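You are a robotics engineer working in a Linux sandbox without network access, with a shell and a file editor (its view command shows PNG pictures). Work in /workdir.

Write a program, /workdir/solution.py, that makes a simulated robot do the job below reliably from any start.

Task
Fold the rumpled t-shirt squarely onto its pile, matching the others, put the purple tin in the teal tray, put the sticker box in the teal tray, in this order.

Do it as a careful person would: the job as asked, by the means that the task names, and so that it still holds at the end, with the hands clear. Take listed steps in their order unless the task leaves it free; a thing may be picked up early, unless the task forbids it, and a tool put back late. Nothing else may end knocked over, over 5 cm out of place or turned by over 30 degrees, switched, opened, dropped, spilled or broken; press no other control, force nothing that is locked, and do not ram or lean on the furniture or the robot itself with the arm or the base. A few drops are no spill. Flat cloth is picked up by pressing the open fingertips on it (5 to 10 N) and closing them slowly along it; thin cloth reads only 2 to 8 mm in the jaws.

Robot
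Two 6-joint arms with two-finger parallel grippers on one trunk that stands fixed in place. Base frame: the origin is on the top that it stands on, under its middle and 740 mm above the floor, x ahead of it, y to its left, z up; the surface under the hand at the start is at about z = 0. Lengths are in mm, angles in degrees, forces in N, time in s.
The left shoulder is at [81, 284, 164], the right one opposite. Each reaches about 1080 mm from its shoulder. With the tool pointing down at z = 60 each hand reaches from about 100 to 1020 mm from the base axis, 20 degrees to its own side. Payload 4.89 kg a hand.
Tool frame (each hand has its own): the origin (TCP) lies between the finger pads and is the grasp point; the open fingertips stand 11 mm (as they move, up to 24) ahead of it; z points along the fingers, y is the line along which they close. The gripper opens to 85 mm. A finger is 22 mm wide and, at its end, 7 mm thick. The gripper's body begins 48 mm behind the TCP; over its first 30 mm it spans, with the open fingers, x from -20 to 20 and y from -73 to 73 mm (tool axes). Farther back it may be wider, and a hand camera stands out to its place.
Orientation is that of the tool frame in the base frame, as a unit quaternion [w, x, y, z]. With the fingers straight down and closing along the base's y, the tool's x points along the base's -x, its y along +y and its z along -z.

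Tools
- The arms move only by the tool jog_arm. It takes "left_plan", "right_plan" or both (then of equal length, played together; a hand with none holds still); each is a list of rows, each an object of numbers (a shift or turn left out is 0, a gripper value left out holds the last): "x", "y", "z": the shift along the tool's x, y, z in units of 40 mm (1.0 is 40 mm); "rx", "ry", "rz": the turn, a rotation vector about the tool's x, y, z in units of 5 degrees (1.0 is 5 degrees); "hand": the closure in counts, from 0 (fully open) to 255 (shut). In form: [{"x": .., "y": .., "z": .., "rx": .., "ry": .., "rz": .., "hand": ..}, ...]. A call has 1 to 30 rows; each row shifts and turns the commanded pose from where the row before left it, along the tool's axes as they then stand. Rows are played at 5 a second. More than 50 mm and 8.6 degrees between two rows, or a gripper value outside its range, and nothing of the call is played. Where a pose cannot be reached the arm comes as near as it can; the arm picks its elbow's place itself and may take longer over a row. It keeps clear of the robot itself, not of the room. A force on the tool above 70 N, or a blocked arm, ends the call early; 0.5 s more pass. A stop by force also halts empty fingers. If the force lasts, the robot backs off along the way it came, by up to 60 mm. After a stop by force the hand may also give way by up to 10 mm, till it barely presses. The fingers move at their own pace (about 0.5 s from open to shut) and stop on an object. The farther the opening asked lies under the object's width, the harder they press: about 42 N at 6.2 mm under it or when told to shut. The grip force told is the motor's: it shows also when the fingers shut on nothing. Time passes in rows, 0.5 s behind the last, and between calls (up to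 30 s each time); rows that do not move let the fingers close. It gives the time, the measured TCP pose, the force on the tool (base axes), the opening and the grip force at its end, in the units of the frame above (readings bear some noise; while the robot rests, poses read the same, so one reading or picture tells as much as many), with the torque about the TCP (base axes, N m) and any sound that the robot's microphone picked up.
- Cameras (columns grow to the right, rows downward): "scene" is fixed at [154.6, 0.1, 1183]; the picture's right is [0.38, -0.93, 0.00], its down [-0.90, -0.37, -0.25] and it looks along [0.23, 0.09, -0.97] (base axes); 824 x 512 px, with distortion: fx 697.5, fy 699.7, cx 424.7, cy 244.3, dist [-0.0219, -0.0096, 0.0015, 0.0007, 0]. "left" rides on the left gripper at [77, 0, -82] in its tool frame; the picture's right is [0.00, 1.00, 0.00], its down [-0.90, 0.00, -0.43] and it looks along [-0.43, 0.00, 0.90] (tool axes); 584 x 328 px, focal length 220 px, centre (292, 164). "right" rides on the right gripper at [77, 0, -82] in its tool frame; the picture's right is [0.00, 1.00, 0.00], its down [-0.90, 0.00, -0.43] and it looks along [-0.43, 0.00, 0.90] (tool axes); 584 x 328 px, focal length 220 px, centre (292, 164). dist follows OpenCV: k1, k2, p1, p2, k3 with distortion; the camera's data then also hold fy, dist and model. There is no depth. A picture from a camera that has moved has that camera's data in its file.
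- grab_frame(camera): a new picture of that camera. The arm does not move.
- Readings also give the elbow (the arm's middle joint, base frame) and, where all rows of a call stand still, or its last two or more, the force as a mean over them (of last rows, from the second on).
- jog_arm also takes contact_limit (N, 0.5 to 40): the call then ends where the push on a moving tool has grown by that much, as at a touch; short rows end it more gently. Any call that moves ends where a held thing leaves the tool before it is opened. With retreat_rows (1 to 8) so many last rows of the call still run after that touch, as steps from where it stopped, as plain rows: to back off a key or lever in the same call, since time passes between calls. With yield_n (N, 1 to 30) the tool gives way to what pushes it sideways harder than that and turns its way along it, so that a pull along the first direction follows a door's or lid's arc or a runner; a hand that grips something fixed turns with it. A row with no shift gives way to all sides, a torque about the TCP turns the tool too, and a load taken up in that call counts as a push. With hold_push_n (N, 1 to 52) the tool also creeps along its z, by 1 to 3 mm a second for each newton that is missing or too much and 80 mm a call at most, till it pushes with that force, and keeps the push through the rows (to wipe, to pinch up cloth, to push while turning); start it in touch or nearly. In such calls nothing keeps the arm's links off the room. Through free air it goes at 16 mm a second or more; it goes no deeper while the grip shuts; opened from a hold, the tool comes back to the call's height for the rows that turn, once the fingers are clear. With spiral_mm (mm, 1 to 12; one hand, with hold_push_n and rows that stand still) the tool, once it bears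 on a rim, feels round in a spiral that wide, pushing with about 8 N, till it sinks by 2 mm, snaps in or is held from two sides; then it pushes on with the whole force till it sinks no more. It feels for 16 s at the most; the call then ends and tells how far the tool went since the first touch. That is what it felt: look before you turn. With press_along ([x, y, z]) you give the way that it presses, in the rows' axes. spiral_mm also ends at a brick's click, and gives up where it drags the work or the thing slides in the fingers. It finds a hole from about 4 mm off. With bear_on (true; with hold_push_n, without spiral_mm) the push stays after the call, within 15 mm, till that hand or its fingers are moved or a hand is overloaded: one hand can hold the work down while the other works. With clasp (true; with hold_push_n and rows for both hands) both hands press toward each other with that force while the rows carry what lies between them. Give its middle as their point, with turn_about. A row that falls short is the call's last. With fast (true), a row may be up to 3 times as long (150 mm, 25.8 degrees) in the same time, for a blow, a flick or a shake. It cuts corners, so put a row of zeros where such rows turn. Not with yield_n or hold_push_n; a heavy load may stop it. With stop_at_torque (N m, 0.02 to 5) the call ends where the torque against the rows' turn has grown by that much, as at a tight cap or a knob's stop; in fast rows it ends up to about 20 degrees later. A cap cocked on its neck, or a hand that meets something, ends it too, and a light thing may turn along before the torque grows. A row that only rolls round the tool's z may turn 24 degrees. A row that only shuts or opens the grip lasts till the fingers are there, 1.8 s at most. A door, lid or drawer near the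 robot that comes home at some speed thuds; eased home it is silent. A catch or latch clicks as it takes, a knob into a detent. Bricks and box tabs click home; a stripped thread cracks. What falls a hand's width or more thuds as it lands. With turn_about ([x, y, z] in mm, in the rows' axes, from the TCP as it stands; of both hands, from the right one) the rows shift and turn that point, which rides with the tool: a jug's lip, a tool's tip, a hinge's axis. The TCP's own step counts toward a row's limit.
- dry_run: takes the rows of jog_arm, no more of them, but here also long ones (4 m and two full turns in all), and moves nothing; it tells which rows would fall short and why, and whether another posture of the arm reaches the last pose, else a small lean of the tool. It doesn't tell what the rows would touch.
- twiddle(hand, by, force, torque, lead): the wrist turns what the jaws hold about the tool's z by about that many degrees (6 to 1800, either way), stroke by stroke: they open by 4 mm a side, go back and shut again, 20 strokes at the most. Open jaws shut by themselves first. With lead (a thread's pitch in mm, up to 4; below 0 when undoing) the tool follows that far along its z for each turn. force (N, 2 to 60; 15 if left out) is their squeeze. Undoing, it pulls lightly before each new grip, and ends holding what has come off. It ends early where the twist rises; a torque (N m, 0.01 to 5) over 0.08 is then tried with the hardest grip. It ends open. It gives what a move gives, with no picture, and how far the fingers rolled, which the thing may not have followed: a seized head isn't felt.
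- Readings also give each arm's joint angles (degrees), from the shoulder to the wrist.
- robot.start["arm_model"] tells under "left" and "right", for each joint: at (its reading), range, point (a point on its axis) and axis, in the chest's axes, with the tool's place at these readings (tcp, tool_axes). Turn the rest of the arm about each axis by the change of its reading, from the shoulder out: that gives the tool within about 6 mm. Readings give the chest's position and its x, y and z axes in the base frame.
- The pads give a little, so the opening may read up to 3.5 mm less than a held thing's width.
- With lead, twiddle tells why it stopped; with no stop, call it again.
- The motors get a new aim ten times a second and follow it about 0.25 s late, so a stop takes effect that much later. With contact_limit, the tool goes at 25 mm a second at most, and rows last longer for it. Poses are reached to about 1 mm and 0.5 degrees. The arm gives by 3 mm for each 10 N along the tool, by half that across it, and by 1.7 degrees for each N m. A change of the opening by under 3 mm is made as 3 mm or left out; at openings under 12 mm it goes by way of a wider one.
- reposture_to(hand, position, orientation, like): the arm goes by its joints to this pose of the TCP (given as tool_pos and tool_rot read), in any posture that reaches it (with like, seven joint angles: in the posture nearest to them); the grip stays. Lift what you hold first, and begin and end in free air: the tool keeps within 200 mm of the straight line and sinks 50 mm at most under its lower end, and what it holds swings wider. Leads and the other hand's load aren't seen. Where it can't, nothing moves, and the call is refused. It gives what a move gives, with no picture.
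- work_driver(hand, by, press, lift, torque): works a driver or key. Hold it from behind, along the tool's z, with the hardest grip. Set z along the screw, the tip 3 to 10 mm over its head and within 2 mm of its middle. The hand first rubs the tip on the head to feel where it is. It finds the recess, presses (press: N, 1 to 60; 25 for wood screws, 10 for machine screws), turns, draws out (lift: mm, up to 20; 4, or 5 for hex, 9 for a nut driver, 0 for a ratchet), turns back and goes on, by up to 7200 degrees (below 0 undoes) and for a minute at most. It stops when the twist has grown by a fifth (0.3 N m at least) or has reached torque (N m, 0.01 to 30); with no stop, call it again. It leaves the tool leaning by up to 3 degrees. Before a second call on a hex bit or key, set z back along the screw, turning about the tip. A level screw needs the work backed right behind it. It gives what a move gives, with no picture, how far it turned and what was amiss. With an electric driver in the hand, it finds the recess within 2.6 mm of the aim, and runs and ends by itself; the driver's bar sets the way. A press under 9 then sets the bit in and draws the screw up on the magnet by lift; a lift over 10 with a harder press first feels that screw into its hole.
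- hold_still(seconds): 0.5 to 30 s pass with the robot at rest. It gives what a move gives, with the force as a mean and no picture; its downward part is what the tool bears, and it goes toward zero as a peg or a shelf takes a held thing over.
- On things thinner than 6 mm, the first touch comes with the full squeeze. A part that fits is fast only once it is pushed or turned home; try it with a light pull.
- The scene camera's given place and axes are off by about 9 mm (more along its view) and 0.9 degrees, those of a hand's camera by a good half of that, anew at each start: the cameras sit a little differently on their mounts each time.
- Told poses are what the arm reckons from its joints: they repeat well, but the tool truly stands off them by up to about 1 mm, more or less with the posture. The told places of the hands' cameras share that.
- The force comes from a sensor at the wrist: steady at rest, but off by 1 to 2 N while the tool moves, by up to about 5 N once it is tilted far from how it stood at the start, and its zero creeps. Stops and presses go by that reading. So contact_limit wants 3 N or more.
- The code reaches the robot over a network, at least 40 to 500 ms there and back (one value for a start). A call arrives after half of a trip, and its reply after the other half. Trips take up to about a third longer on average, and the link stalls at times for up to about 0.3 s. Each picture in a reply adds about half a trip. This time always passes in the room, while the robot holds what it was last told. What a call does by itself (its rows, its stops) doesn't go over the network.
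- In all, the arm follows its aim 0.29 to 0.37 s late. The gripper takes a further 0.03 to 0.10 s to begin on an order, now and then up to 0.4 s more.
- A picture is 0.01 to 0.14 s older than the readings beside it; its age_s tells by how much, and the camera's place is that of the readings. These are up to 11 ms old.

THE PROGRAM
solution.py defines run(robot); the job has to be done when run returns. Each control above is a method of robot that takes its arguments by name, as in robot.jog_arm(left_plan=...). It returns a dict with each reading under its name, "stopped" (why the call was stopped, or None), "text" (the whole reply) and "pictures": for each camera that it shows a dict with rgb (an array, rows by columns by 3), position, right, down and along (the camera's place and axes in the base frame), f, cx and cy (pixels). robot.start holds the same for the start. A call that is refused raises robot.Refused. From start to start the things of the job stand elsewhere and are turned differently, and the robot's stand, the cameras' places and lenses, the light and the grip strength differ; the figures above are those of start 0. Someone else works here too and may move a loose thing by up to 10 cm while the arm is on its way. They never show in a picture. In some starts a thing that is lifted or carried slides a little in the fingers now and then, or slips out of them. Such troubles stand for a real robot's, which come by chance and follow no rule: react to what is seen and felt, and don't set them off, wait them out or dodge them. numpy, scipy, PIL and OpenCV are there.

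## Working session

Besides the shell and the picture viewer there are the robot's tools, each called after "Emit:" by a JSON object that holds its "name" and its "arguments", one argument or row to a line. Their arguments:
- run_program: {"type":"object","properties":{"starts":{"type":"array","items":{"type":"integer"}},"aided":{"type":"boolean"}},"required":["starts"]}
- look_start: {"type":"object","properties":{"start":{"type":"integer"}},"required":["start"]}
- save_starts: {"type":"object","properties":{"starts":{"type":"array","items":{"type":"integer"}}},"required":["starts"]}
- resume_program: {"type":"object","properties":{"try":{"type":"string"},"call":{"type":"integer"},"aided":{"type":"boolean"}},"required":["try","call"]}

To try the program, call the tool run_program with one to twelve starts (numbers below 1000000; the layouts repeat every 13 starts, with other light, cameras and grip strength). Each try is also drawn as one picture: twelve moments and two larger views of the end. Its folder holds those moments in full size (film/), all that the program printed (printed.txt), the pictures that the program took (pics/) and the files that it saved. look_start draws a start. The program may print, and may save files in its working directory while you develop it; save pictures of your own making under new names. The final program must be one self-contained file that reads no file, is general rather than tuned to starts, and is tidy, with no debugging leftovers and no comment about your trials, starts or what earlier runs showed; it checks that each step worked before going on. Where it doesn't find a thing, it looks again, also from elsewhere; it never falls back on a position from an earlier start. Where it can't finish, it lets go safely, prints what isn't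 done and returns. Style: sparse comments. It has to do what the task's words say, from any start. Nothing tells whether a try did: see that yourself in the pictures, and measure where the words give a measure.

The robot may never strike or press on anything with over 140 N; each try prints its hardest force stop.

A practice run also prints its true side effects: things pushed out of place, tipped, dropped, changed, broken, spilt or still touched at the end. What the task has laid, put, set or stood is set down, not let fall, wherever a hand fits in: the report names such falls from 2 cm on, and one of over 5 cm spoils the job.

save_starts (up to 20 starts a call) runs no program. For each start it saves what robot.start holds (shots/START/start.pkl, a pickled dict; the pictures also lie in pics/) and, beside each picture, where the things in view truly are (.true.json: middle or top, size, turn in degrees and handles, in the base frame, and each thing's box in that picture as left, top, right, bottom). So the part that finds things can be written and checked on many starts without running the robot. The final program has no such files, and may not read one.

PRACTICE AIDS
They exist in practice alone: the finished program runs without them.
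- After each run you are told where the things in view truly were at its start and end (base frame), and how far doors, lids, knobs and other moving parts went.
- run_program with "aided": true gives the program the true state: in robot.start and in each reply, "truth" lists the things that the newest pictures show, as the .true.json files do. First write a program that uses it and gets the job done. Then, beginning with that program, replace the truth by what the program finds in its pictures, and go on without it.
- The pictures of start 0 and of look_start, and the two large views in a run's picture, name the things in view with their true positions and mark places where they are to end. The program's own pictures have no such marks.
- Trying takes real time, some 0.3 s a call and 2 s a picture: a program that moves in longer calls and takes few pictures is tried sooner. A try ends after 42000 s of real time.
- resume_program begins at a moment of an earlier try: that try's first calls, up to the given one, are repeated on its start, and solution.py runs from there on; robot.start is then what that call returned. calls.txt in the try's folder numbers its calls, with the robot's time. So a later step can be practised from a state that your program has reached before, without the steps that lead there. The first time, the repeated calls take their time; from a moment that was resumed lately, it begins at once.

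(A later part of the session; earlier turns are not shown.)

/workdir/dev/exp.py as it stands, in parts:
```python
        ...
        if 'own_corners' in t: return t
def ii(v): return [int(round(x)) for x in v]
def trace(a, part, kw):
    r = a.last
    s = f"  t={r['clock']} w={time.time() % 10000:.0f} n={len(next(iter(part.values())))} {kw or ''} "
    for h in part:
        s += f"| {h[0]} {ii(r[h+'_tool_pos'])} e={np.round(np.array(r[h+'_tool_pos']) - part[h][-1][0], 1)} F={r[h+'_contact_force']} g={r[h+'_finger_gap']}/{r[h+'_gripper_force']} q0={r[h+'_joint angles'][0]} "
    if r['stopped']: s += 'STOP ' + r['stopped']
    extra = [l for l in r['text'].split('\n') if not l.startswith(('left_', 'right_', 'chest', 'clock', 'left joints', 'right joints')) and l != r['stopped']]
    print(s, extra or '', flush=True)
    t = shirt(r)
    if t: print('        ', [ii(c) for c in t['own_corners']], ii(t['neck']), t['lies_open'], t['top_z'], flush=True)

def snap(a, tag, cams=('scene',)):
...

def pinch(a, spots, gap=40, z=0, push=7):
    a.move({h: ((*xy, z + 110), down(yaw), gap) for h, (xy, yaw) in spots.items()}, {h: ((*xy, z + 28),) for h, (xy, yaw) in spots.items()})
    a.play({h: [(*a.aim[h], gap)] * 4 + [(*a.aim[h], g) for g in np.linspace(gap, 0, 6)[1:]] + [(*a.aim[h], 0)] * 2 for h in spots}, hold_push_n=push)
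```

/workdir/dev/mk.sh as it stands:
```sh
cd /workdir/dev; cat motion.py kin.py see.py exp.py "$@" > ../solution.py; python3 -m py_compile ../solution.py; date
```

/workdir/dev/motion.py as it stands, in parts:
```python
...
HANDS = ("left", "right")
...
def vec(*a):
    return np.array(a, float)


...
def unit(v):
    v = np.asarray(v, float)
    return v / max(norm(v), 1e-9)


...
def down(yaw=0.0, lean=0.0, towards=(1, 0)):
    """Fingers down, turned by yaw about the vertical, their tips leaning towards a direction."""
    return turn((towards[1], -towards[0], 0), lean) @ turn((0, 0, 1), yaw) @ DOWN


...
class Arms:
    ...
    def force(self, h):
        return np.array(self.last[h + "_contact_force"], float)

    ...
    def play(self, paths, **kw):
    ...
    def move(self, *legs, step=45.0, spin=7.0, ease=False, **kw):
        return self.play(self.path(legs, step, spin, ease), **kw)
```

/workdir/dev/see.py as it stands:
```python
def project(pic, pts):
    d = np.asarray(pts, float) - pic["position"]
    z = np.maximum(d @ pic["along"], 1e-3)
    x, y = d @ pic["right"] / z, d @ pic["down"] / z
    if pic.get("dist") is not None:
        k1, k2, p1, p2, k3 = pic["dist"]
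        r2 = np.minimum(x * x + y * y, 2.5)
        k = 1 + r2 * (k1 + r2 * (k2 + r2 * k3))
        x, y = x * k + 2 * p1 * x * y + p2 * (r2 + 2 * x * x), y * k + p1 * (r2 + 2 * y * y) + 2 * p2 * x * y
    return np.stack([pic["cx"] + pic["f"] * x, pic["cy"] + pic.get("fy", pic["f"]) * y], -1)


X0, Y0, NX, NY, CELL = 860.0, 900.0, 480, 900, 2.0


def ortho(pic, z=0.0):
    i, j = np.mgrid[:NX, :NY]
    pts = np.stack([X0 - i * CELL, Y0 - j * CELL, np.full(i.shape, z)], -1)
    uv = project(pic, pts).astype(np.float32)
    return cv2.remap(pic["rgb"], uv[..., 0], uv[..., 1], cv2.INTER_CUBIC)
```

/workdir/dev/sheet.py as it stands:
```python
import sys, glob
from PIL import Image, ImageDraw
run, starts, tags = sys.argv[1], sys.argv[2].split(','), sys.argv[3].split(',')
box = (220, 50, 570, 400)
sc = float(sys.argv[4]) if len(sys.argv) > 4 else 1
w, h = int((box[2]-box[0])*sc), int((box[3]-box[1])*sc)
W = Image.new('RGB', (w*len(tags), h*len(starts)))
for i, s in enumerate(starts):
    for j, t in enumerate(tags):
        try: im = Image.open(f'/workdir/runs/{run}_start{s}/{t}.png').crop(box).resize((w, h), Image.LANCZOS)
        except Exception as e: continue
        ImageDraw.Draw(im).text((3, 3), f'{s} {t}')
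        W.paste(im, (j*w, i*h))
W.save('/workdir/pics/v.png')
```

View /workdir/pics/v2.png

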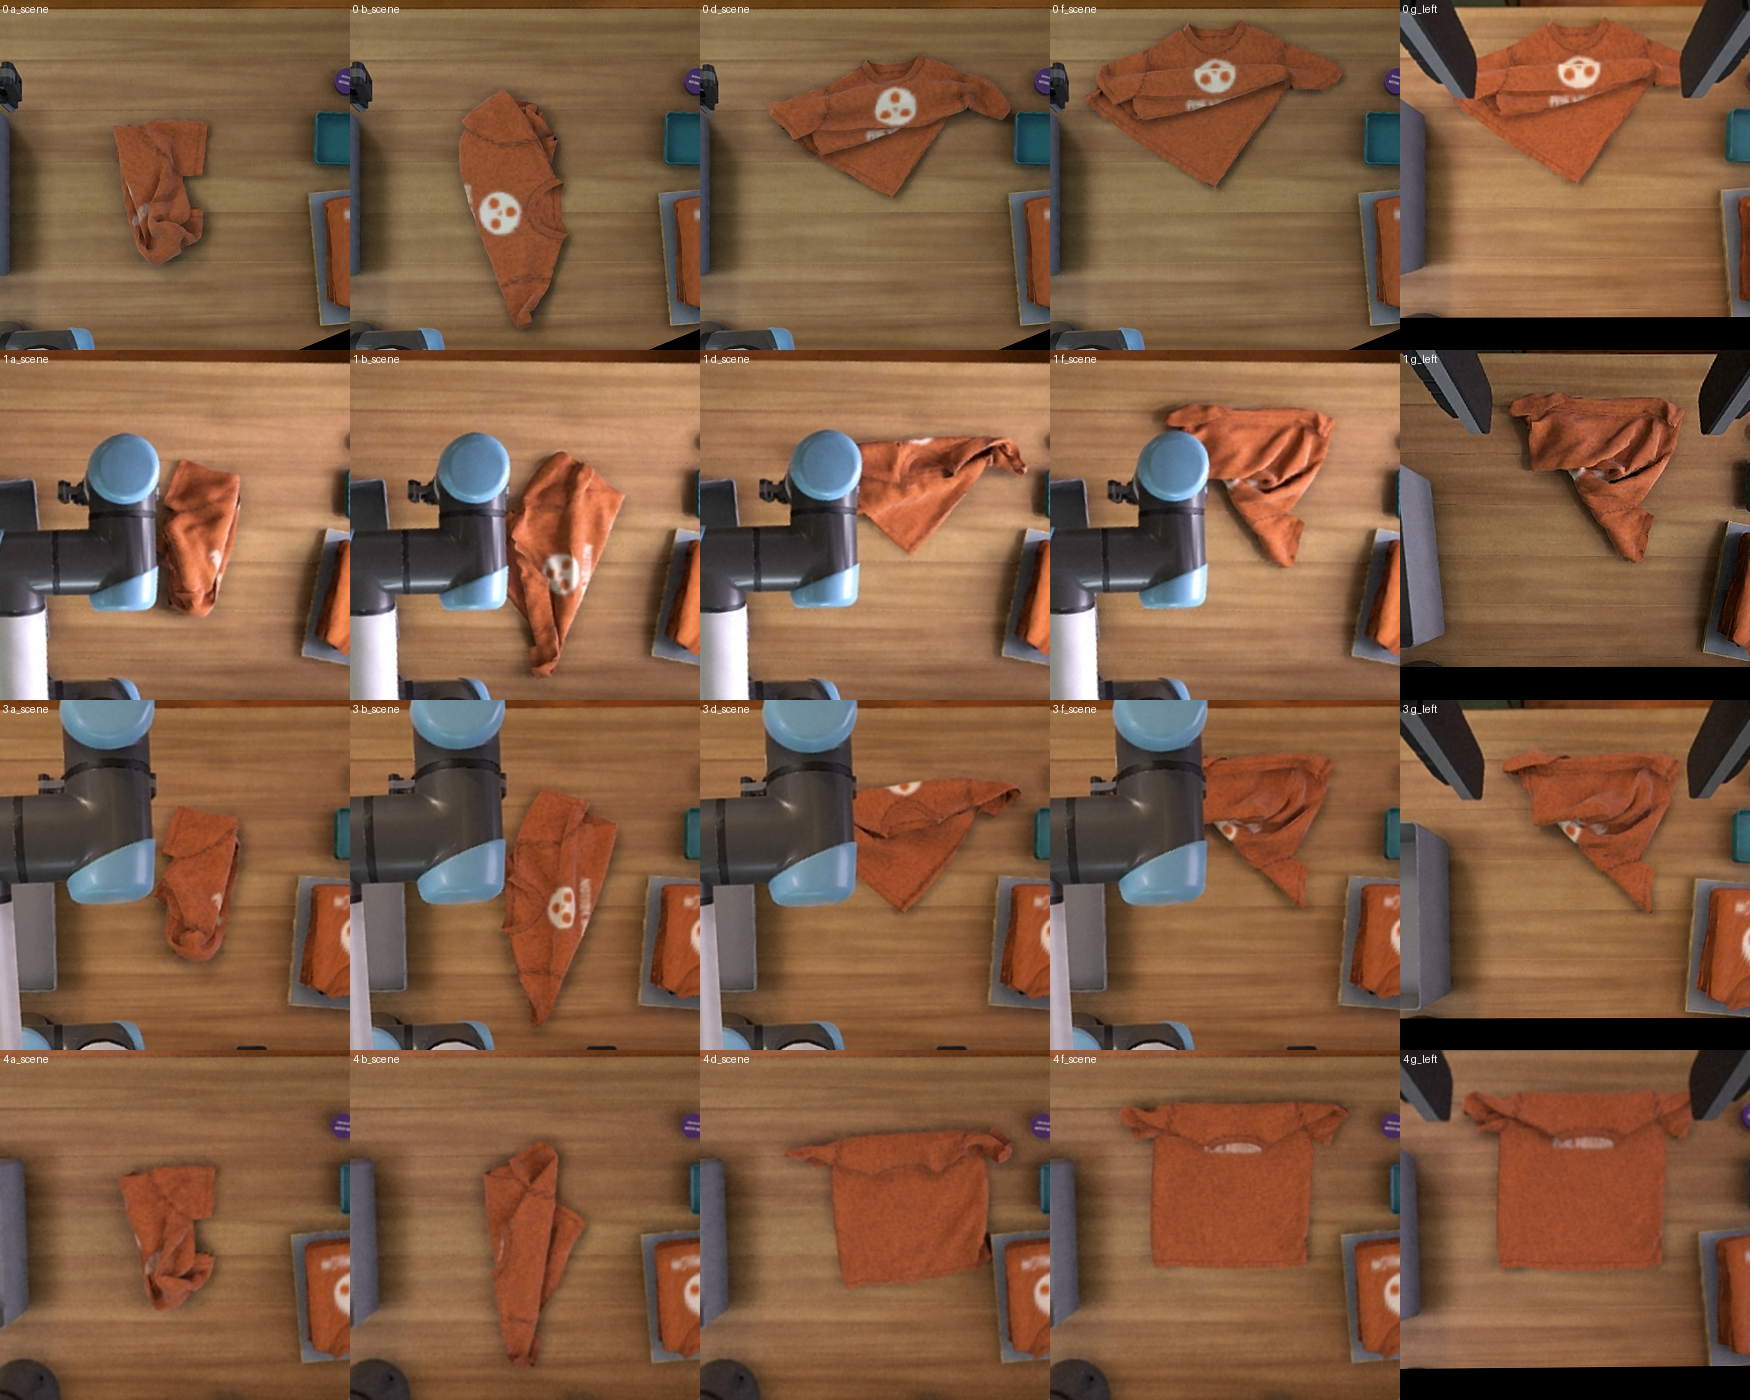

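View /workdir/pics/v.png

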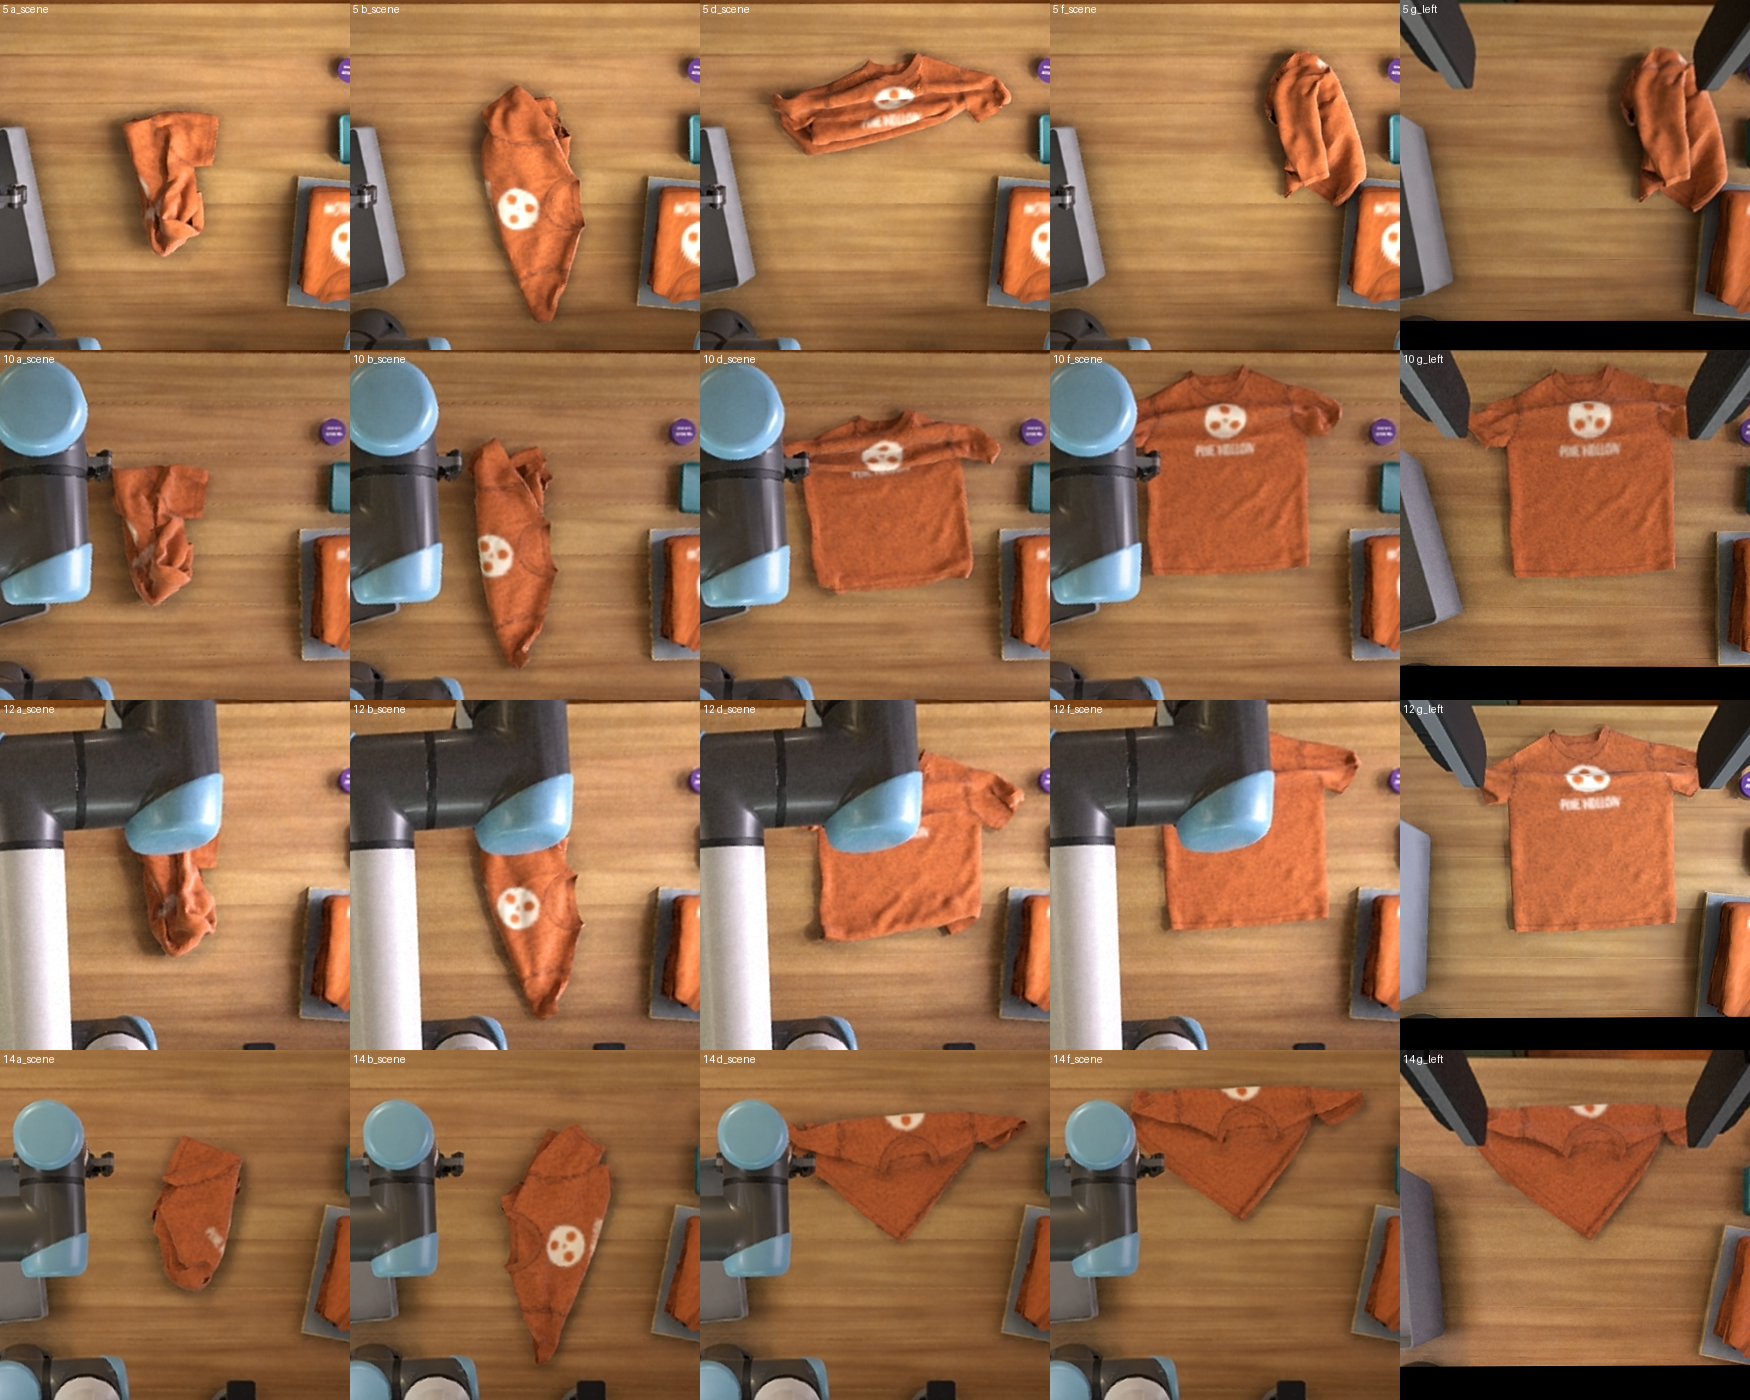

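```bash
cd /workdir/runs; grep -B8 -A1 STOP 006_start5/printed.txt | cut -c1-230; tail -3 006_start10/calls.txt; python3 -c "
from PIL import Image
im=Image.open('006_start10/g_left.png').crop((250,50,530,300)).resize((1120,1000),Image.BICUBIC); im.save('../pics/v.png')"
```

```text
         [[543, 290, 2], [494, 159, 20], [558, -164, 14], [566, 304, 21]] [624, 70, 2] 0.39 40.0
SNAP d scene [[543, 290, 2], [494, 159, 20], [558, -164, 14], [566, 304, 21]] [624, 70, 2] 0.39 40.0
  t=75.4 w=9140 n=15  | l [541, 271, 29] e=[-0.7  0.9  1. ] F=[-2.3, -0.1, 10.9] g=40.7/1.4 q0=1.8 | r [507, 144, 32] e=[0.5 0.4 4. ] F=[-2.2, -1.4, 11.7] g=40.7/2.2 q0=41.0  
         [[542, 291, 1], [496, 159, 8], [561, -164, 13], [564, 306, 9]] [623, 70, 2] 0.4 43.0
  t=79.6 w=9262 n=11 {'hold_push_n': 7} | l [542, 270, 32] e=[-0.4 -0.5  4.1] F=[-0.7, -5.3, 6.7] g=8.0/31.1 q0=1.9 | r [507, 144, 34] e=[0.6 1.4 6.4] F=[0.1, 1.8, 6.7] g=3.0/39.5 q0=41.0  
         [[539, 271, 1], [497, 154, 7], [573, -157, 9], [556, 290, 9]] [628, 80, 2] 0.4 43.0
  t=82.0 w=9319 n=7  | l [541, 270, 247] e=[-1.   0.1 -3.2] F=[-0.6, -2.8, -0.9] g=7.6/29.4 q0=2.1 | r [507, 143, 246] e=[ 0.6 -1.1 -3.5] F=[0.5, 2.4, -0.4] g=3.0/40.0 q0=40.9  
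         [[539, 273, 211], [556, 235, 2], [584, -10, 9], [562, 287, 215]] [554, 166, 68] 0.23 246.0
  t=85.2 w=9371 n=12  | l [248, 203, 456] e=[ 27.9  -5.8 -24.3] F=[0.1, 0.0, -0.2] g=0.0/32.2 q0=18.9 | r [248, -7, 456] e=[ 27.7  24.  -24.4] F=[0.0, 0.0, -0.3] g=3.0/39.7 q0=47.7 STOP stopped in row 12 (left hand): the force on 
         [[180, -13, 212], [183, -78, 137], [307, -80, 123], [248, 64, 273]] [287, -39, 269] 0.16 444.0
34 95.3 s grab_frame
35 97.5 s jog_arm
36 97.6 s grab_frame
```

View /workdir/pics/v.png

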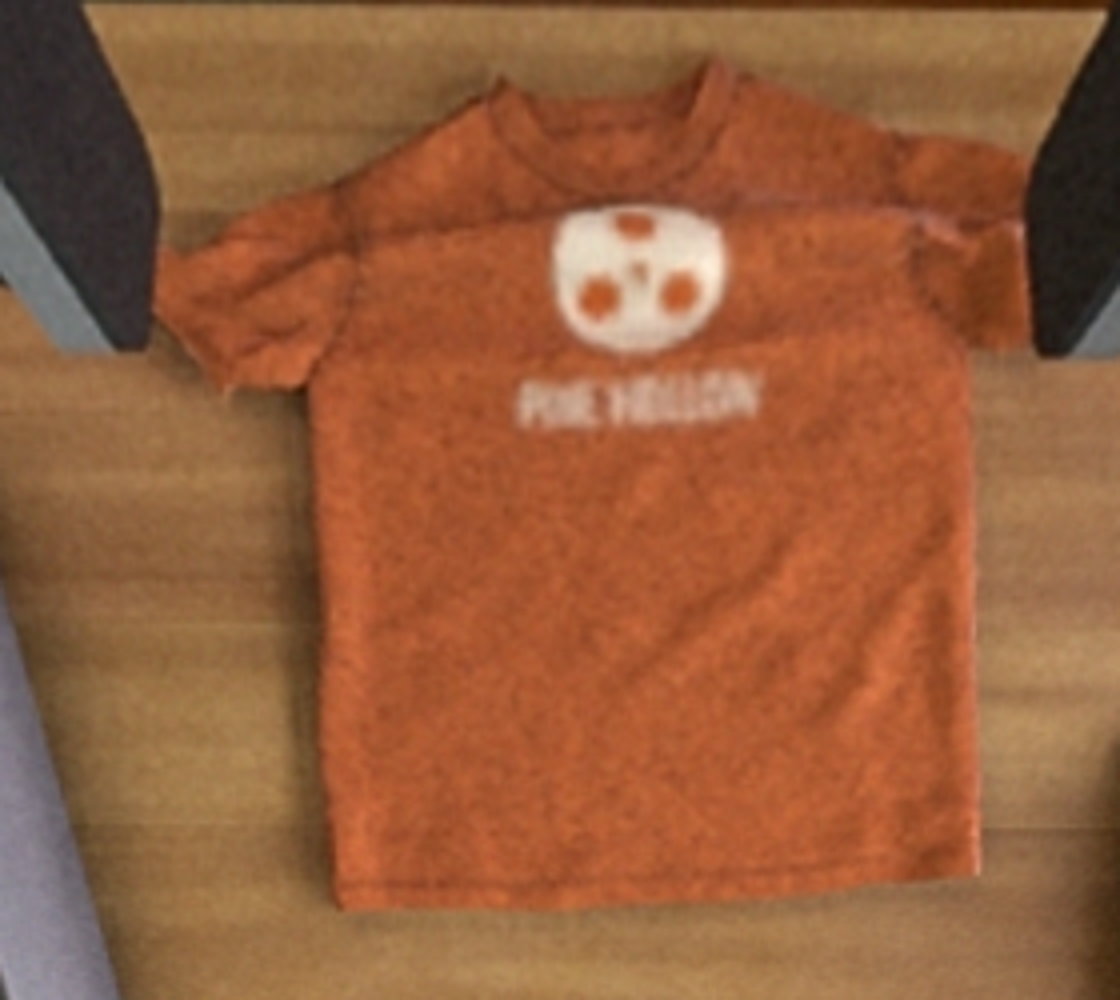

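```bash
cd /workdir; python3 - <<'EOF'
s=open('dev/exp.py').read()
s=s.replace("def ii(v)","LOG = open('log.txt', 'w')\ndef log(*a, **k): print(*a, file=LOG, flush=True)\ndef ii(v)")
s=s.replace("print(s, extra","log(s, extra").replace("if t: print(","if t: log(")
s=s[:s.index('def pinch')]+'''
def pinch(a, spots, gap=36, z=0, push=7):
    a.move({h: ((*xy, z + 110), down(yaw), gap) for h, (xy, yaw) in spots.items()}, {h: ((*xy, z + 32),) for h, (xy, yaw) in spots.items()})
    a.play({h: [(*a.aim[h], gap)] * 3 + [(*a.aim[h], g) for g in np.linspace(gap, 0, 5)[1:]] + [(*a.aim[h], 0)] * 1 for h in spots}, hold_push_n=push)
'''
open('dev/exp.py','w').write(s)
EOF
cat > dev/e5.py <<'EOF'
PARK = {'left': ((450, 300, 420), down(0)), 'right': ((420, -330, 420), down(0))}
def view(a, tag, y=60, x=450):
    a.move({'left': PARK['left'] + (85,), 'right': ((x - 130, y, 450), down(0, 0), 85)})
    return snap(a, tag, ('right',))
def run(robot):
    a = Arms(robot)
    yc = 60
    pinch(a, {'left': ((612, -122), 0), 'right': ((338, -62), 0)})
    a.move({'left': ((612, -140, 200),), 'right': ((338, -100, 150),)}, {'left': ((590, -170, 520),), 'right': ((300, -170, 450),)}, ease=True)
    for k in range(6):
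        a.move({'left': (a.aim['left'][0] + vec(4, 0, 0),), 'right': (a.aim['right'][0] - vec(6, 0, 0),)})
        if a.force('right')[0] - a.force('left')[0] > 2: break
    snap(a, 'a')
    xl, xr = a.aim['left'][0][0], a.aim['right'][0][0]
    a.move({'left': ((xl, -190, 480),), 'right': ((xr, -190, 410),)}, {'left': ((xl, yc + 150, 100),), 'right': ((xr, yc + 120, 45),)}, {'left': ((xl, yc + 230, 32),), 'right': ((xr, yc + 140, 32),)}, ease=True)
    a.move({h: (None, None, 36) for h in HANDS}, {h: ((*a.aim[h][0][:2], 150),) for h in HANDS})
    t = view(a, 'b')
    c = np.array(t['own_corners'])[:, :2]
    hem = sorted(c[:2], key=lambda p: p[1]); sl = sorted(c[2:], key=lambda p: p[1])
    mid = (hem[0] + hem[1]) / 2
    v = unit(hem[1] - hem[0]); u = vec(v[1], -v[0])
    for side, i in ((1, 1), (-1, 0)):
        p = {'right': hem[i] + 16 * u - side * 16 * v, 'left': sl[i] - 25 * u - side * 25 * v}
        pinch(a, {h: (p[h], 0) for h in HANDS})
        legs = []
        for ang in np.radians(np.linspace(0, 180, 9)[1:]):
            leg = {}
            for h in HANDS:
                r = side * (p[h] - mid) @ v - 90 - 8
                q = p[h] - side * v * r * (1 - math.cos(ang))
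                leg[h] = ((*q, 30 + 0.7 * r * math.sin(ang) + 8 * ang / math.pi),)
            legs.append(leg)
        a.move(*legs)
        a.move({h: (None, None, 36) for h in HANDS}, {h: ((*a.aim[h][0][:2], 150),) for h in HANDS})
        t = view(a, f'c{i}')
EOF
sh dev/mk.sh e5.py
```

```text
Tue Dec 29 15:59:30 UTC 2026
```

Emit:
{"name": "resume_program", "arguments": {
  "try": "006_start10",
  "call": 36,
  "aided": true
}}

```text
start 10: the program ran to its end; ended at 150 s after 21 calls; force stops 0; side effects: none; picture: runs/007_start10/film.png
truly, at the start (base frame, mm): orange t-shirt middle [518.0, 59.0, 32.0], its own corners (two of the hem, then the upper outer ends) [[439.0, 55.0, 1.0], [511.0, 64.0, 1.0], [567.0, -39.0, 1.0], [463.0, 136.0, 1.0]], the middle of its top edge [602.0, 37.0, 5.0], 20% lying open; purple tin middle [585.0, -228.0, 9.0], turned 91.0 degrees; tee tray top [473.0, -309.0, 4.0], turned 88.0 degrees; sticker box middle [597.0, -340.0, 10.0], turned 106.0 degrees; teal tray middle [473.0, -309.0, 11.0], turned 88.0 degrees; folded orange t-shirt middle [266.0, -281.0, 43.0], turned 92.0 degrees; shirt basket middle [349.0, 489.0, 45.0], turned -164.0 degrees; folded orange t-shirt middle [266.0, -273.0, 22.0], turned 90.0 degrees; shirt board middle [267.0, -276.0, 6.0], turned 91.0 degrees
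truly, at the end (base frame, mm): orange t-shirt middle [498.0, 105.0, 9.0], its own corners (two of the hem, then the upper outer ends) [[285.0, 38.0, 20.0], [286.0, 153.0, 18.0], [612.0, 229.0, 1.0], [565.0, 110.0, 34.0]], the middle of its top edge [686.0, 99.0, 2.0], 53% lying open; purple tin middle [585.0, -228.0, 9.0], turned 91.0 degrees; tee tray top [473.0, -309.0, 4.0], turned 88.0 degrees; sticker box middle [597.0, -340.0, 10.0], turned 106.0 degrees; shirt basket middle [349.0, 489.0, 45.0], turned -164.0 degrees
```

```bash
cd /workdir/runs; cut -c1-200 007_start10/log.txt; python3 ../dev/sheet.py 007 10 b_right,c1_right,c0_right 1.6
```

```text
  t=100.8 w=884 n=12  | l [610, -120, 31] e=[-1.6  1.8 -1.3] F=[0.0, 0.1, 0.4] g=36.3/0.0 q0=34.4 | r [338, -61, 33] e=[-0.3  0.8  0.9] F=[-0.1, 0.0, 0.5] g=36.0/0.0 q0=35.1  
         [[304, 227, 10], [322, -82, 2], [635, -147, 15], [615, 324, 19]] [699, 97, 2] 0.89 27.0
  t=108.7 w=965 n=8 {'hold_push_n': 7} | l [611, -121, 27] e=[-0.6  1.1 -4.8] F=[0.2, 1.0, 6.2] g=8.1/4.4 q0=34.6 | r [339, -61, 26] e=[ 1.1  0.8 -5.6] F=[-0.5, 1.8, 7.8] g=3.6/25.8 q0=35.0  
         [[300, 218, 9], [323, -72, 1], [632, -144, 8], [616, 317, 18]] [702, 91, 2] 0.88 26.0
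  t=112.6 w=1003 n=16  | l [592, -167, 518] e=[ 2.1  3.2 -2.5] F=[-0.6, 0.3, -1.9] g=3.9/25.0 q0=36.4 | r [301, -170, 447] e=[ 1.4  0.3 -2.6] F=[1.0, 0.5, -0.2] g=3.6/26.1 q0=23.4  
         [[296, -193, 151], [287, -181, 417], [612, -191, 505], [587, -151, 55]] [687, -165, 288] 0.11 518.0
  t=113.5 w=1012 n=1  | l [596, -167, 517] e=[ 2.3  2.8 -2.8] F=[-1.8, 0.3, -1.9] g=3.9/24.7 q0=36.1 | r [296, -170, 448] e=[ 1.8  0.3 -2.2] F=[2.1, 0.3, 0.0] g=3.6/26.2 q0=23.8  
         [[300, -185, 151], [282, -181, 416], [617, -191, 506], [551, -153, 59]] [672, -166, 282] 0.12 517.0
SNAP a scene [[300, -184, 152], [282, -181, 416], [617, -191, 506], [557, -155, 58]] [675, -164, 283] 0.12 517.0
  t=119.4 w=1070 n=24  | l [592, 290, 30] e=[-1.7  0.1 -2.5] F=[-1.3, -3.4, 7.4] g=3.6/24.8 q0=-0.4 | r [293, 199, 30] e=[-0.7 -0.9 -1.9] F=[1.2, -0.3, 2.4] g=3.6/26.0 q0=57.7  
         [[289, -51, 12], [280, 187, 5], [611, 274, 15], [575, -138, 4]] [680, 93, 2] 0.85 29.0
  t=121.9 w=1090 n=4  | l [592, 290, 145] e=[-1.7  0.5 -5.2] F=[-0.2, -0.2, -0.2] g=35.7/0.1 q0=-0.3 | r [293, 199, 147] e=[-0.9 -1.  -3.1] F=[-0.2, 0.1, -0.3] g=36.3/0.1 q0=57.7  
         [[289, -43, 11], [290, 244, 8], [611, 270, 24], [576, -137, 4]] [680, 93, 2] 0.87 28.0
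  t=124.2 w=1092 n=8  | l [450, 302, 415] e=[ 0.1  1.8 -4.8] F=[0.5, -0.5, 0.2] g=85.2/0.0 q0=-2.4 | r [320, 60, 447] e=[ 0.2 -0.4 -3.2] F=[-0.1, 0.2, -0.2] g=85.2/0.2 q0=47.1  
         [[289, -43, 11], [290, 244, 9], [611, 270, 24], [576, -137, 4]] [680, 93, 2] 0.87 28.0
SNAP b right [[289, -43, 11], [290, 244, 9], [611, 270, 24], [576, -137, 4]] [680, 93, 2] 0.87 28.0
  t=127.5 w=1098 n=11  | l [584, 245, 27] e=[-1.5 -0.4 -4.6] F=[0.1, -0.2, 0.5] g=36.3/0.0 q0=4.4 | r [304, 228, 28] e=[-2.2 -0.1 -4. ] F=[-0.3, 0.1, 0.2] g=35.7/0.0 q0=58.1  
         [[289, -43, 11], [290, 244, 6], [611, 270, 24], [576, -137, 4]] [680, 93, 2] 0.87 28.0
  t=130.4 w=1125 n=8 {'hold_push_n': 7} | l [585, 245, 27] e=[-1.   0.1 -5. ] F=[0.9, -1.1, 6.8] g=3.6/28.5 q0=4.2 | r [304, 228, 26] e=[-1.9 -0.  -5.8] F=[0.5, -0.6, 6.3] g=3.6/22.7 q0=58.2  
         [[289, -38, 12], [291, 229, 3], [612, 260, 26], [581, -125, 3]] [685, 107, 2] 0.85 28.0
  t=132.8 w=1149 n=8  | l [584, 150, 35] e=[-1.2 -0.  -2.8] F=[-0.1, 0.0, 1.0] g=3.6/28.8 q0=14.0 | r [305, 168, 36] e=[-0.6 -0.5 -2.3] F=[-0.2, 0.7, 1.1] g=3.6/22.5 q0=55.2  
         [[289, -38, 12], [292, 170, 12], [614, 231, 5], [581, -125, 3]] [686, 105, 2] 0.7 30.0
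  t=134.5 w=1160 n=4  | l [585, 150, 147] e=[-0.5 -0.2 -2.9] F=[-0.4, -0.4, -0.2] g=36.3/0.0 q0=14.0 | r [305, 168, 147] e=[-0.4 -0.5 -3.1] F=[-0.2, 0.1, -0.2] g=36.9/0.0 q0=55.2  
         [[289, -38, 12], [292, 176, 17], [615, 236, 1], [581, -125, 3]] [686, 105, 2] 0.71 29.0
  t=136.8 w=1162 n=8  | l [452, 300, 418] e=[ 1.5 -0.4 -2. ] F=[0.0, -0.5, 0.0] g=85.2/0.0 q0=-2.1 | r [321, 61, 447] e=[ 1.2  0.7 -2.7] F=[-0.5, 0.3, -0.1] g=85.2/0.0 q0=47.2  
         [[289, -38, 12], [292, 176, 17], [615, 236, 1], [581, -125, 3]] [686, 105, 2] 0.71 29.0
SNAP c1 right [[289, -38, 12], [292, 176, 17], [615, 236, 1], [581, -125, 3]] [686, 105, 2] 0.71 29.0
  t=140.7 w=1168 n=14  | l [550, -112, 29] e=[-1.4  0.3 -3.2] F=[-0.4, -0.2, 0.4] g=35.7/0.0 q0=36.6 | r [305, -28, 30] e=[-0.5 -1.  -1.7] F=[0.2, 0.2, 0.2] g=36.3/0.0 q0=41.2  
         [[289, -38, 12], [292, 176, 17], [615, 236, 1], [582, -125, 4]] [686, 105, 2] 0.71 29.0
  t=144.0 w=1200 n=8 {'hold_push_n': 7} | l [550, -111, 27] e=[-1.4  0.6 -4.9] F=[0.4, 1.3, 6.9] g=3.3/18.7 q0=36.7 | r [305, -27, 26] e=[-0.2 -0.  -5.9] F=[-0.5, 1.0, 7.7] g=2.7/26.0 q0=41.0  
         [[287, -28, 12], [286, 153, 18], [612, 228, 1], [575, -126, 6]] [685, 98, 2] 0.7 27.0
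  t=146.3 w=1221 n=8  | l [551, 115, 34] e=[-0.5 -0.3 -4.2] F=[-0.5, -0.7, 1.9] g=3.3/18.8 q0=18.5 | r [304, 31, 36] e=[-0.8 -1.2 -2.2] F=[-0.3, 0.0, 0.8] g=2.7/26.2 q0=46.4  
         [[286, 30, 22], [286, 153, 18], [612, 228, 1], [563, 98, 16]] [686, 99, 2] 0.52 35.0
  t=148.1 w=1234 n=4  | l [552, 116, 146] e=[-0.1  1.1 -3.9] F=[0.0, 0.1, 0.0] g=36.0/0.1 q0=18.3 | r [304, 32, 148] e=[-0.8 -0.4 -2.2] F=[-0.1, 0.1, -0.3] g=35.7/0.0 q0=46.4  
         [[285, 38, 20], [286, 153, 18], [612, 229, 1], [565, 110, 34]] [686, 99, 2] 0.53 36.0
  t=150.3 w=1236 n=8  | l [450, 302, 415] e=[-0.1  1.5 -4.8] F=[0.1, -0.4, 0.2] g=84.9/0.0 q0=-2.5 | r [319, 61, 447] e=[-1.1  0.8 -2.8] F=[-0.5, 0.1, 0.0] g=85.2/0.1 q0=47.5  
         [[285, 38, 20], [286, 153, 18], [612, 229, 1], [565, 110, 34]] [686, 99, 2] 0.53 36.0
SNAP c0 right [[285, 38, 20], [286, 153, 18], [612, 229, 1], [565, 110, 34]] [686, 99, 2] 0.53 36.0
```

View /workdir/pics/v.png

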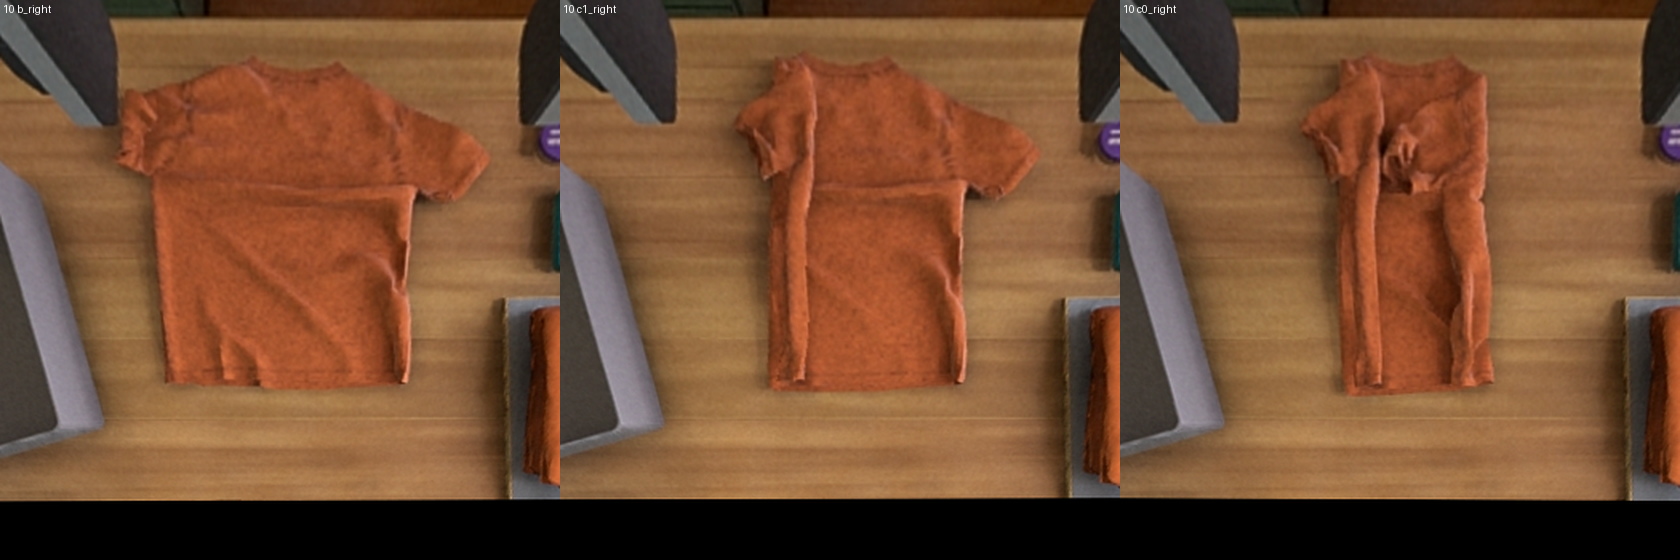

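```bash
cd /workdir; cat > dev/e6.py <<'EOF'
PARK = {'left': ((450, 300, 420), down(0)), 'right': ((420, -330, 420), down(0))}
def view(a, tag, y=60, x=470):
    a.move({'left': PARK['left'] + (85,), 'right': ((x - 130, y, 400), down(0, 0), 85)})
    return snap(a, tag, ('right',))
def tipat(p, R):
    return (np.asarray(p, float) - 24 * R[:, 2], R)
def release(a, hands, gap=22):
    a.move({h: (None, None, gap) for h in hands}, {h: (a.aim[h][0] - 35 * a.aim[h][1][:, 2] + vec(0, 0, 8),) for h in hands}, {h: (a.aim[h][0] - 50 * a.aim[h][1][:, 2] + vec(0, 0, 90),) for h in hands})
def run(robot):
    a = Arms(robot)
    yc = 60
    pinch(a, {'left': ((304 + 10, 227 - 15), 90), 'right': ((322 + 10, -82 + 15), -90)}, gap=26)
    a.move({'left': ((400, yc + 140, 250),), 'right': ((400, yc - 140, 250),)}, {'left': ((700, yc + 140, 500),), 'right': ((700, yc - 140, 500),)}, ease=True)
    for k in range(6):
        if a.force('right')[1] - a.force('left')[1] > 3: break
        a.move({'left': (a.aim['left'][0] + vec(0, 3, 0),), 'right': (a.aim['right'][0] - vec(0, 3, 0),)})
    snap(a, 'a')
    Y = {h: a.aim[h][0][1] for h in HANDS}
    a.move(*[{h: ((x, Y[h], z),) for h in HANDS} for x, z in ((740, 480), (660, 410), (330, 70), (250, 34))])
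    release(a, HANDS, 26)
    t = view(a, 'b')
    c = np.array(t['own_corners'])[:, :2]
    hem = sorted(c[:2], key=lambda p: p[1]); sl = sorted(c[2:], key=lambda p: p[1])
    mid = (hem[0] + hem[1]) / 2
    v = unit(hem[1] - hem[0]); u = vec(v[1], -v[0])
    for side, i in ((1, 1), (-1, 0)):
        p = {'right': hem[i] + 16 * u - side * 8 * v, 'left': sl[i] - 40 * u - side * 28 * v}
        pinch(a, {h: (p[h], 0) for h in HANDS}, gap=26)
        legs = []
        for ang in np.radians(np.linspace(0, 180, 9)[1:]):
            leg = {}
            for h in HANDS:
                r = side * (p[h] - mid) @ v - 90 - 14
                q = p[h] - side * v * r * (1 - math.cos(ang))
                leg[h] = tipat((*q, 4 + 0.7 * r * math.sin(ang) + 10 * ang / math.pi), down(0, 45 * ang / math.pi, side * v))
            legs.append(leg)
        a.move(*legs)
        release(a, HANDS)
        t = view(a, f'c{i}')
EOF
sh dev/mk.sh e6.py
```

```text
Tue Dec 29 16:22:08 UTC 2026
```

Emit:
{"name": "resume_program", "arguments": {
  "try": "006_start10",
  "call": 36,
  "aided": true
}}

```text
start 10: the program ran to its end; ended at 168 s after 24 calls; force stops 0; side effects: none; picture: runs/008_start10/film.png
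truly, at the start (base frame, mm): orange t-shirt middle [518.0, 59.0, 32.0], its own corners (two of the hem, then the upper outer ends) [[439.0, 55.0, 1.0], [511.0, 64.0, 1.0], [567.0, -39.0, 1.0], [463.0, 136.0, 1.0]], the middle of its top edge [602.0, 37.0, 5.0], 20% lying open; purple tin middle [585.0, -228.0, 9.0], turned 91.0 degrees; tee tray top [473.0, -309.0, 4.0], turned 88.0 degrees; sticker box middle [597.0, -340.0, 10.0], turned 106.0 degrees; teal tray middle [473.0, -309.0, 11.0], turned 88.0 degrees; folded orange t-shirt middle [266.0, -281.0, 43.0], turned 92.0 degrees; shirt basket middle [349.0, 489.0, 45.0], turned -164.0 degrees; folded orange t-shirt middle [266.0, -273.0, 22.0], turned 90.0 degrees; shirt board middle [267.0, -276.0, 6.0], turned 91.0 degrees
truly, at the end (base frame, mm): orange t-shirt middle [452.0, 70.0, 8.0], its own corners (two of the hem, then the upper outer ends) [[237.0, 108.0, 20.0], [229.0, 21.0, 13.0], [538.0, -52.0, 18.0], [518.0, 219.0, 7.0]], the middle of its top edge [649.0, 68.0, 2.0], 62% lying open; purple tin middle [585.0, -228.0, 9.0], turned 91.0 degrees; tee tray top [473.0, -309.0, 4.0], turned 88.0 degrees; sticker box middle [597.0, -340.0, 10.0], turned 106.0 degrees; shirt basket middle [349.0, 489.0, 45.0], turned -164.0 degrees
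```

```bash
cd /workdir/runs; cut -c1-200 008_start10/log.txt | grep -v '^    '; python3 ../dev/sheet.py 008 10 b_right,c1_right,c0_right 1.6
```

```text
  t=101.4 w=1350 n=15  | l [312, 213, 32] e=[-2.   1.   0.1] F=[0.1, -0.5, 0.4] g=26.4/0.1 q0=15.1 | r [333, -67, 33] e=[ 0.6 -0.2  0.7] F=[0.0, 0.3, 0.3] g=26.1/0.0 q0=34.9  
  t=113.7 w=1463 n=8 {'hold_push_n': 7} | l [313, 213, 27] e=[-1.1  0.7 -5.4] F=[0.8, 0.5, 6.4] g=4.5/4.2 q0=15.5 | r [333, -66, 26] e=[ 0.7  0.5 -5.5] F=[0.5, 0.0, 8.0] g=2.7/29.0 q0=34.9  
  t=118.5 w=1521 n=20  | l [701, 204, 496] e=[ 0.9  3.6 -4.2] F=[-0.1, -0.1, -0.7] g=4.5/3.6 q0=6.6 | r [703, -78, 495] e=[ 3.1  2.3 -4.8] F=[-1.0, 0.3, -1.1] g=2.4/29.0 q0=16.4  
  t=119.4 w=1530 n=1  | l [700, 207, 496] e=[ 0.4  3.8 -4.1] F=[0.2, -0.2, -0.7] g=4.5/3.3 q0=6.3 | r [703, -81, 495] e=[ 3.4  1.9 -4.9] F=[-0.4, 0.6, -1.0] g=2.4/28.9 q0=16.2  
  t=120.3 w=1538 n=1  | l [701, 210, 496] e=[ 0.6  3.9 -4.2] F=[-0.2, -0.3, -0.1] g=4.5/3.7 q0=6.2 | r [703, -84, 495] e=[ 3.4  2.2 -5.1] F=[-0.8, 0.9, -0.8] g=2.4/28.5 q0=15.9  
  t=121.2 w=1545 n=1  | l [700, 212, 496] e=[ 0.3  3.5 -3.8] F=[0.0, -1.0, -0.4] g=4.5/4.0 q0=6.0 | r [702, -87, 495] e=[ 2.5  2.4 -4.9] F=[-0.4, 1.3, -0.6] g=2.4/29.6 q0=15.7  
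  t=122.2 w=1552 n=1  | l [700, 216, 496] e=[ 0.2  3.6 -4. ] F=[0.0, -1.9, -0.6] g=4.5/3.6 q0=5.7 | r [703, -90, 495] e=[ 2.8  2.3 -5. ] F=[-0.8, 1.9, -1.0] g=2.4/27.9 q0=15.5  
SNAP a scene [[702, 231, 470], [708, -103, 469], [684, -123, 139], [690, 257, 130]] [699, 66, 63] 0.12 483.0
  t=127.0 w=1599 n=18  | l [248, 212, 31] e=[-1.7 -0.5 -2.6] F=[0.3, -1.0, 0.1] g=4.5/3.5 q0=19.6 | r [250, -92, 32] e=[-0.3 -0.3 -1.9] F=[0.0, 1.3, 0.3] g=2.4/28.7 q0=39.2  
  t=129.0 w=1609 n=5  | l [249, 212, 172] e=[-1.2 -0.1 -2.3] F=[0.2, -0.2, -0.2] g=26.4/0.0 q0=19.6 | r [250, -92, 172] e=[ 0.8 -0.1 -1.7] F=[-0.3, 0.3, 0.3] g=26.4/0.0 q0=39.2  
  t=132.3 w=1612 n=13  | l [450, 302, 417] e=[-0.5  2.4 -3.2] F=[0.0, -0.2, 0.3] g=85.2/0.1 q0=-2.7 | r [342, 62, 397] e=[ 2.4  1.7 -3. ] F=[-0.2, -0.4, -0.1] g=85.2/0.1 q0=45.7  
SNAP b right [[238, 228, 8], [232, -86, 2], [534, -115, 1], [524, 235, 1]] [652, 60, 2] 0.9 38.0
  t=135.3 w=1617 n=10  | l [482, 208, 29] e=[-1.1 -0.2 -3.1] F=[-0.5, -0.2, 0.4] g=25.5/0.1 q0=9.9 | r [253, 220, 28] e=[-0.8  0.2 -3.7] F=[-0.4, 0.0, 0.1] g=26.4/0.0 q0=61.6  
  t=139.8 w=1664 n=8 {'hold_push_n': 7} | l [483, 208, 26] e=[-0.6 -0.1 -5.5] F=[-0.8, -1.9, 7.7] g=2.7/28.6 q0=10.0 | r [254, 220, 26] e=[ 0.1  0.  -5.7] F=[0.2, -1.3, 7.0] g=2.4/28.8 q0=61.4  
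  t=142.3 w=1693 n=8  | l [482, 115, 28] e=[-0.2 -0.5 -2.6] F=[-1.7, -0.6, 1.2] g=2.4/28.8 q0=36.5 | r [251, 112, 29] e=[-0.6 -0.7 -2.3] F=[-0.3, 0.4, -0.8] g=2.4/28.8 q0=43.4  
  t=144.2 w=1709 n=5  | l [481, 81, 154] e=[-0.1  0.3 -2.6] F=[-1.7, -0.4, 0.7] g=22.5/0.1 q0=38.9 | r [251, 77, 154] e=[-0.4 -0.  -2.7] F=[-0.1, -0.2, -1.6] g=22.5/0.1 q0=39.1  
  t=146.6 w=1711 n=8  | l [450, 300, 418] e=[-0.1 -0.2 -2.2] F=[0.2, -0.5, 0.5] g=85.2/0.1 q0=-2.1 | r [339, 60, 397] e=[-0.8 -0.3 -2.8] F=[-0.3, 0.4, 0.1] g=85.2/0.0 q0=45.7  
SNAP c1 right [[239, 114, 20], [230, -81, 2], [533, -115, 1], [518, 220, 6]] [649, 69, 2] 0.77 37.0
  t=150.5 w=1717 n=14  | l [494, -86, 30] e=[-0.2  0.1 -2.3] F=[0.2, -0.4, 0.9] g=25.5/0.1 q0=37.7 | r [247, -79, 28] e=[-0.7 -0.3 -4. ] F=[0.0, 0.1, 0.0] g=26.4/0.2 q0=41.1  
  t=160.8 w=1856 n=8 {'hold_push_n': 7} | l [495, -87, 28] e=[ 0.3 -0.5 -3.7] F=[-0.1, -1.8, 7.3] g=5.7/3.2 q0=37.8 | r [248, -78, 26] e=[ 0.3  0.6 -5.8] F=[-0.2, 1.0, 4.7] g=2.1/28.4 q0=41.1  
  t=163.1 w=1897 n=8  | l [496, 28, 28] e=[-0.8  0.3 -2.6] F=[1.2, 0.1, 0.0] g=2.7/28.3 q0=11.0 | r [249, 29, 28] e=[-0.8 -0.1 -3.3] F=[1.1, -0.8, 1.5] g=2.1/29.0 q0=60.8  
  t=165.1 w=1910 n=5  | l [497, 62, 154] e=[-0.5 -0.1 -2.3] F=[1.1, 0.2, -0.6] g=21.9/0.1 q0=6.8 | r [251, 64, 153] e=[ 0.1 -0.3 -3.2] F=[0.5, -1.1, 1.1] g=21.9/0.1 q0=62.1  
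  t=167.4 w=1911 n=8  | l [449, 299, 418] e=[-0.7 -1.1 -1.9] F=[-0.2, -0.4, 0.2] g=84.9/0.1 q0=-2.0 | r [341, 59, 397] e=[ 0.7 -0.7 -3.2] F=[-0.6, 0.0, -0.1] g=85.2/0.0 q0=45.5  
SNAP c0 right [[237, 108, 20], [229, 21, 13], [538, -52, 18], [518, 219, 7]] [649, 68, 2] 0.62 35.0
```

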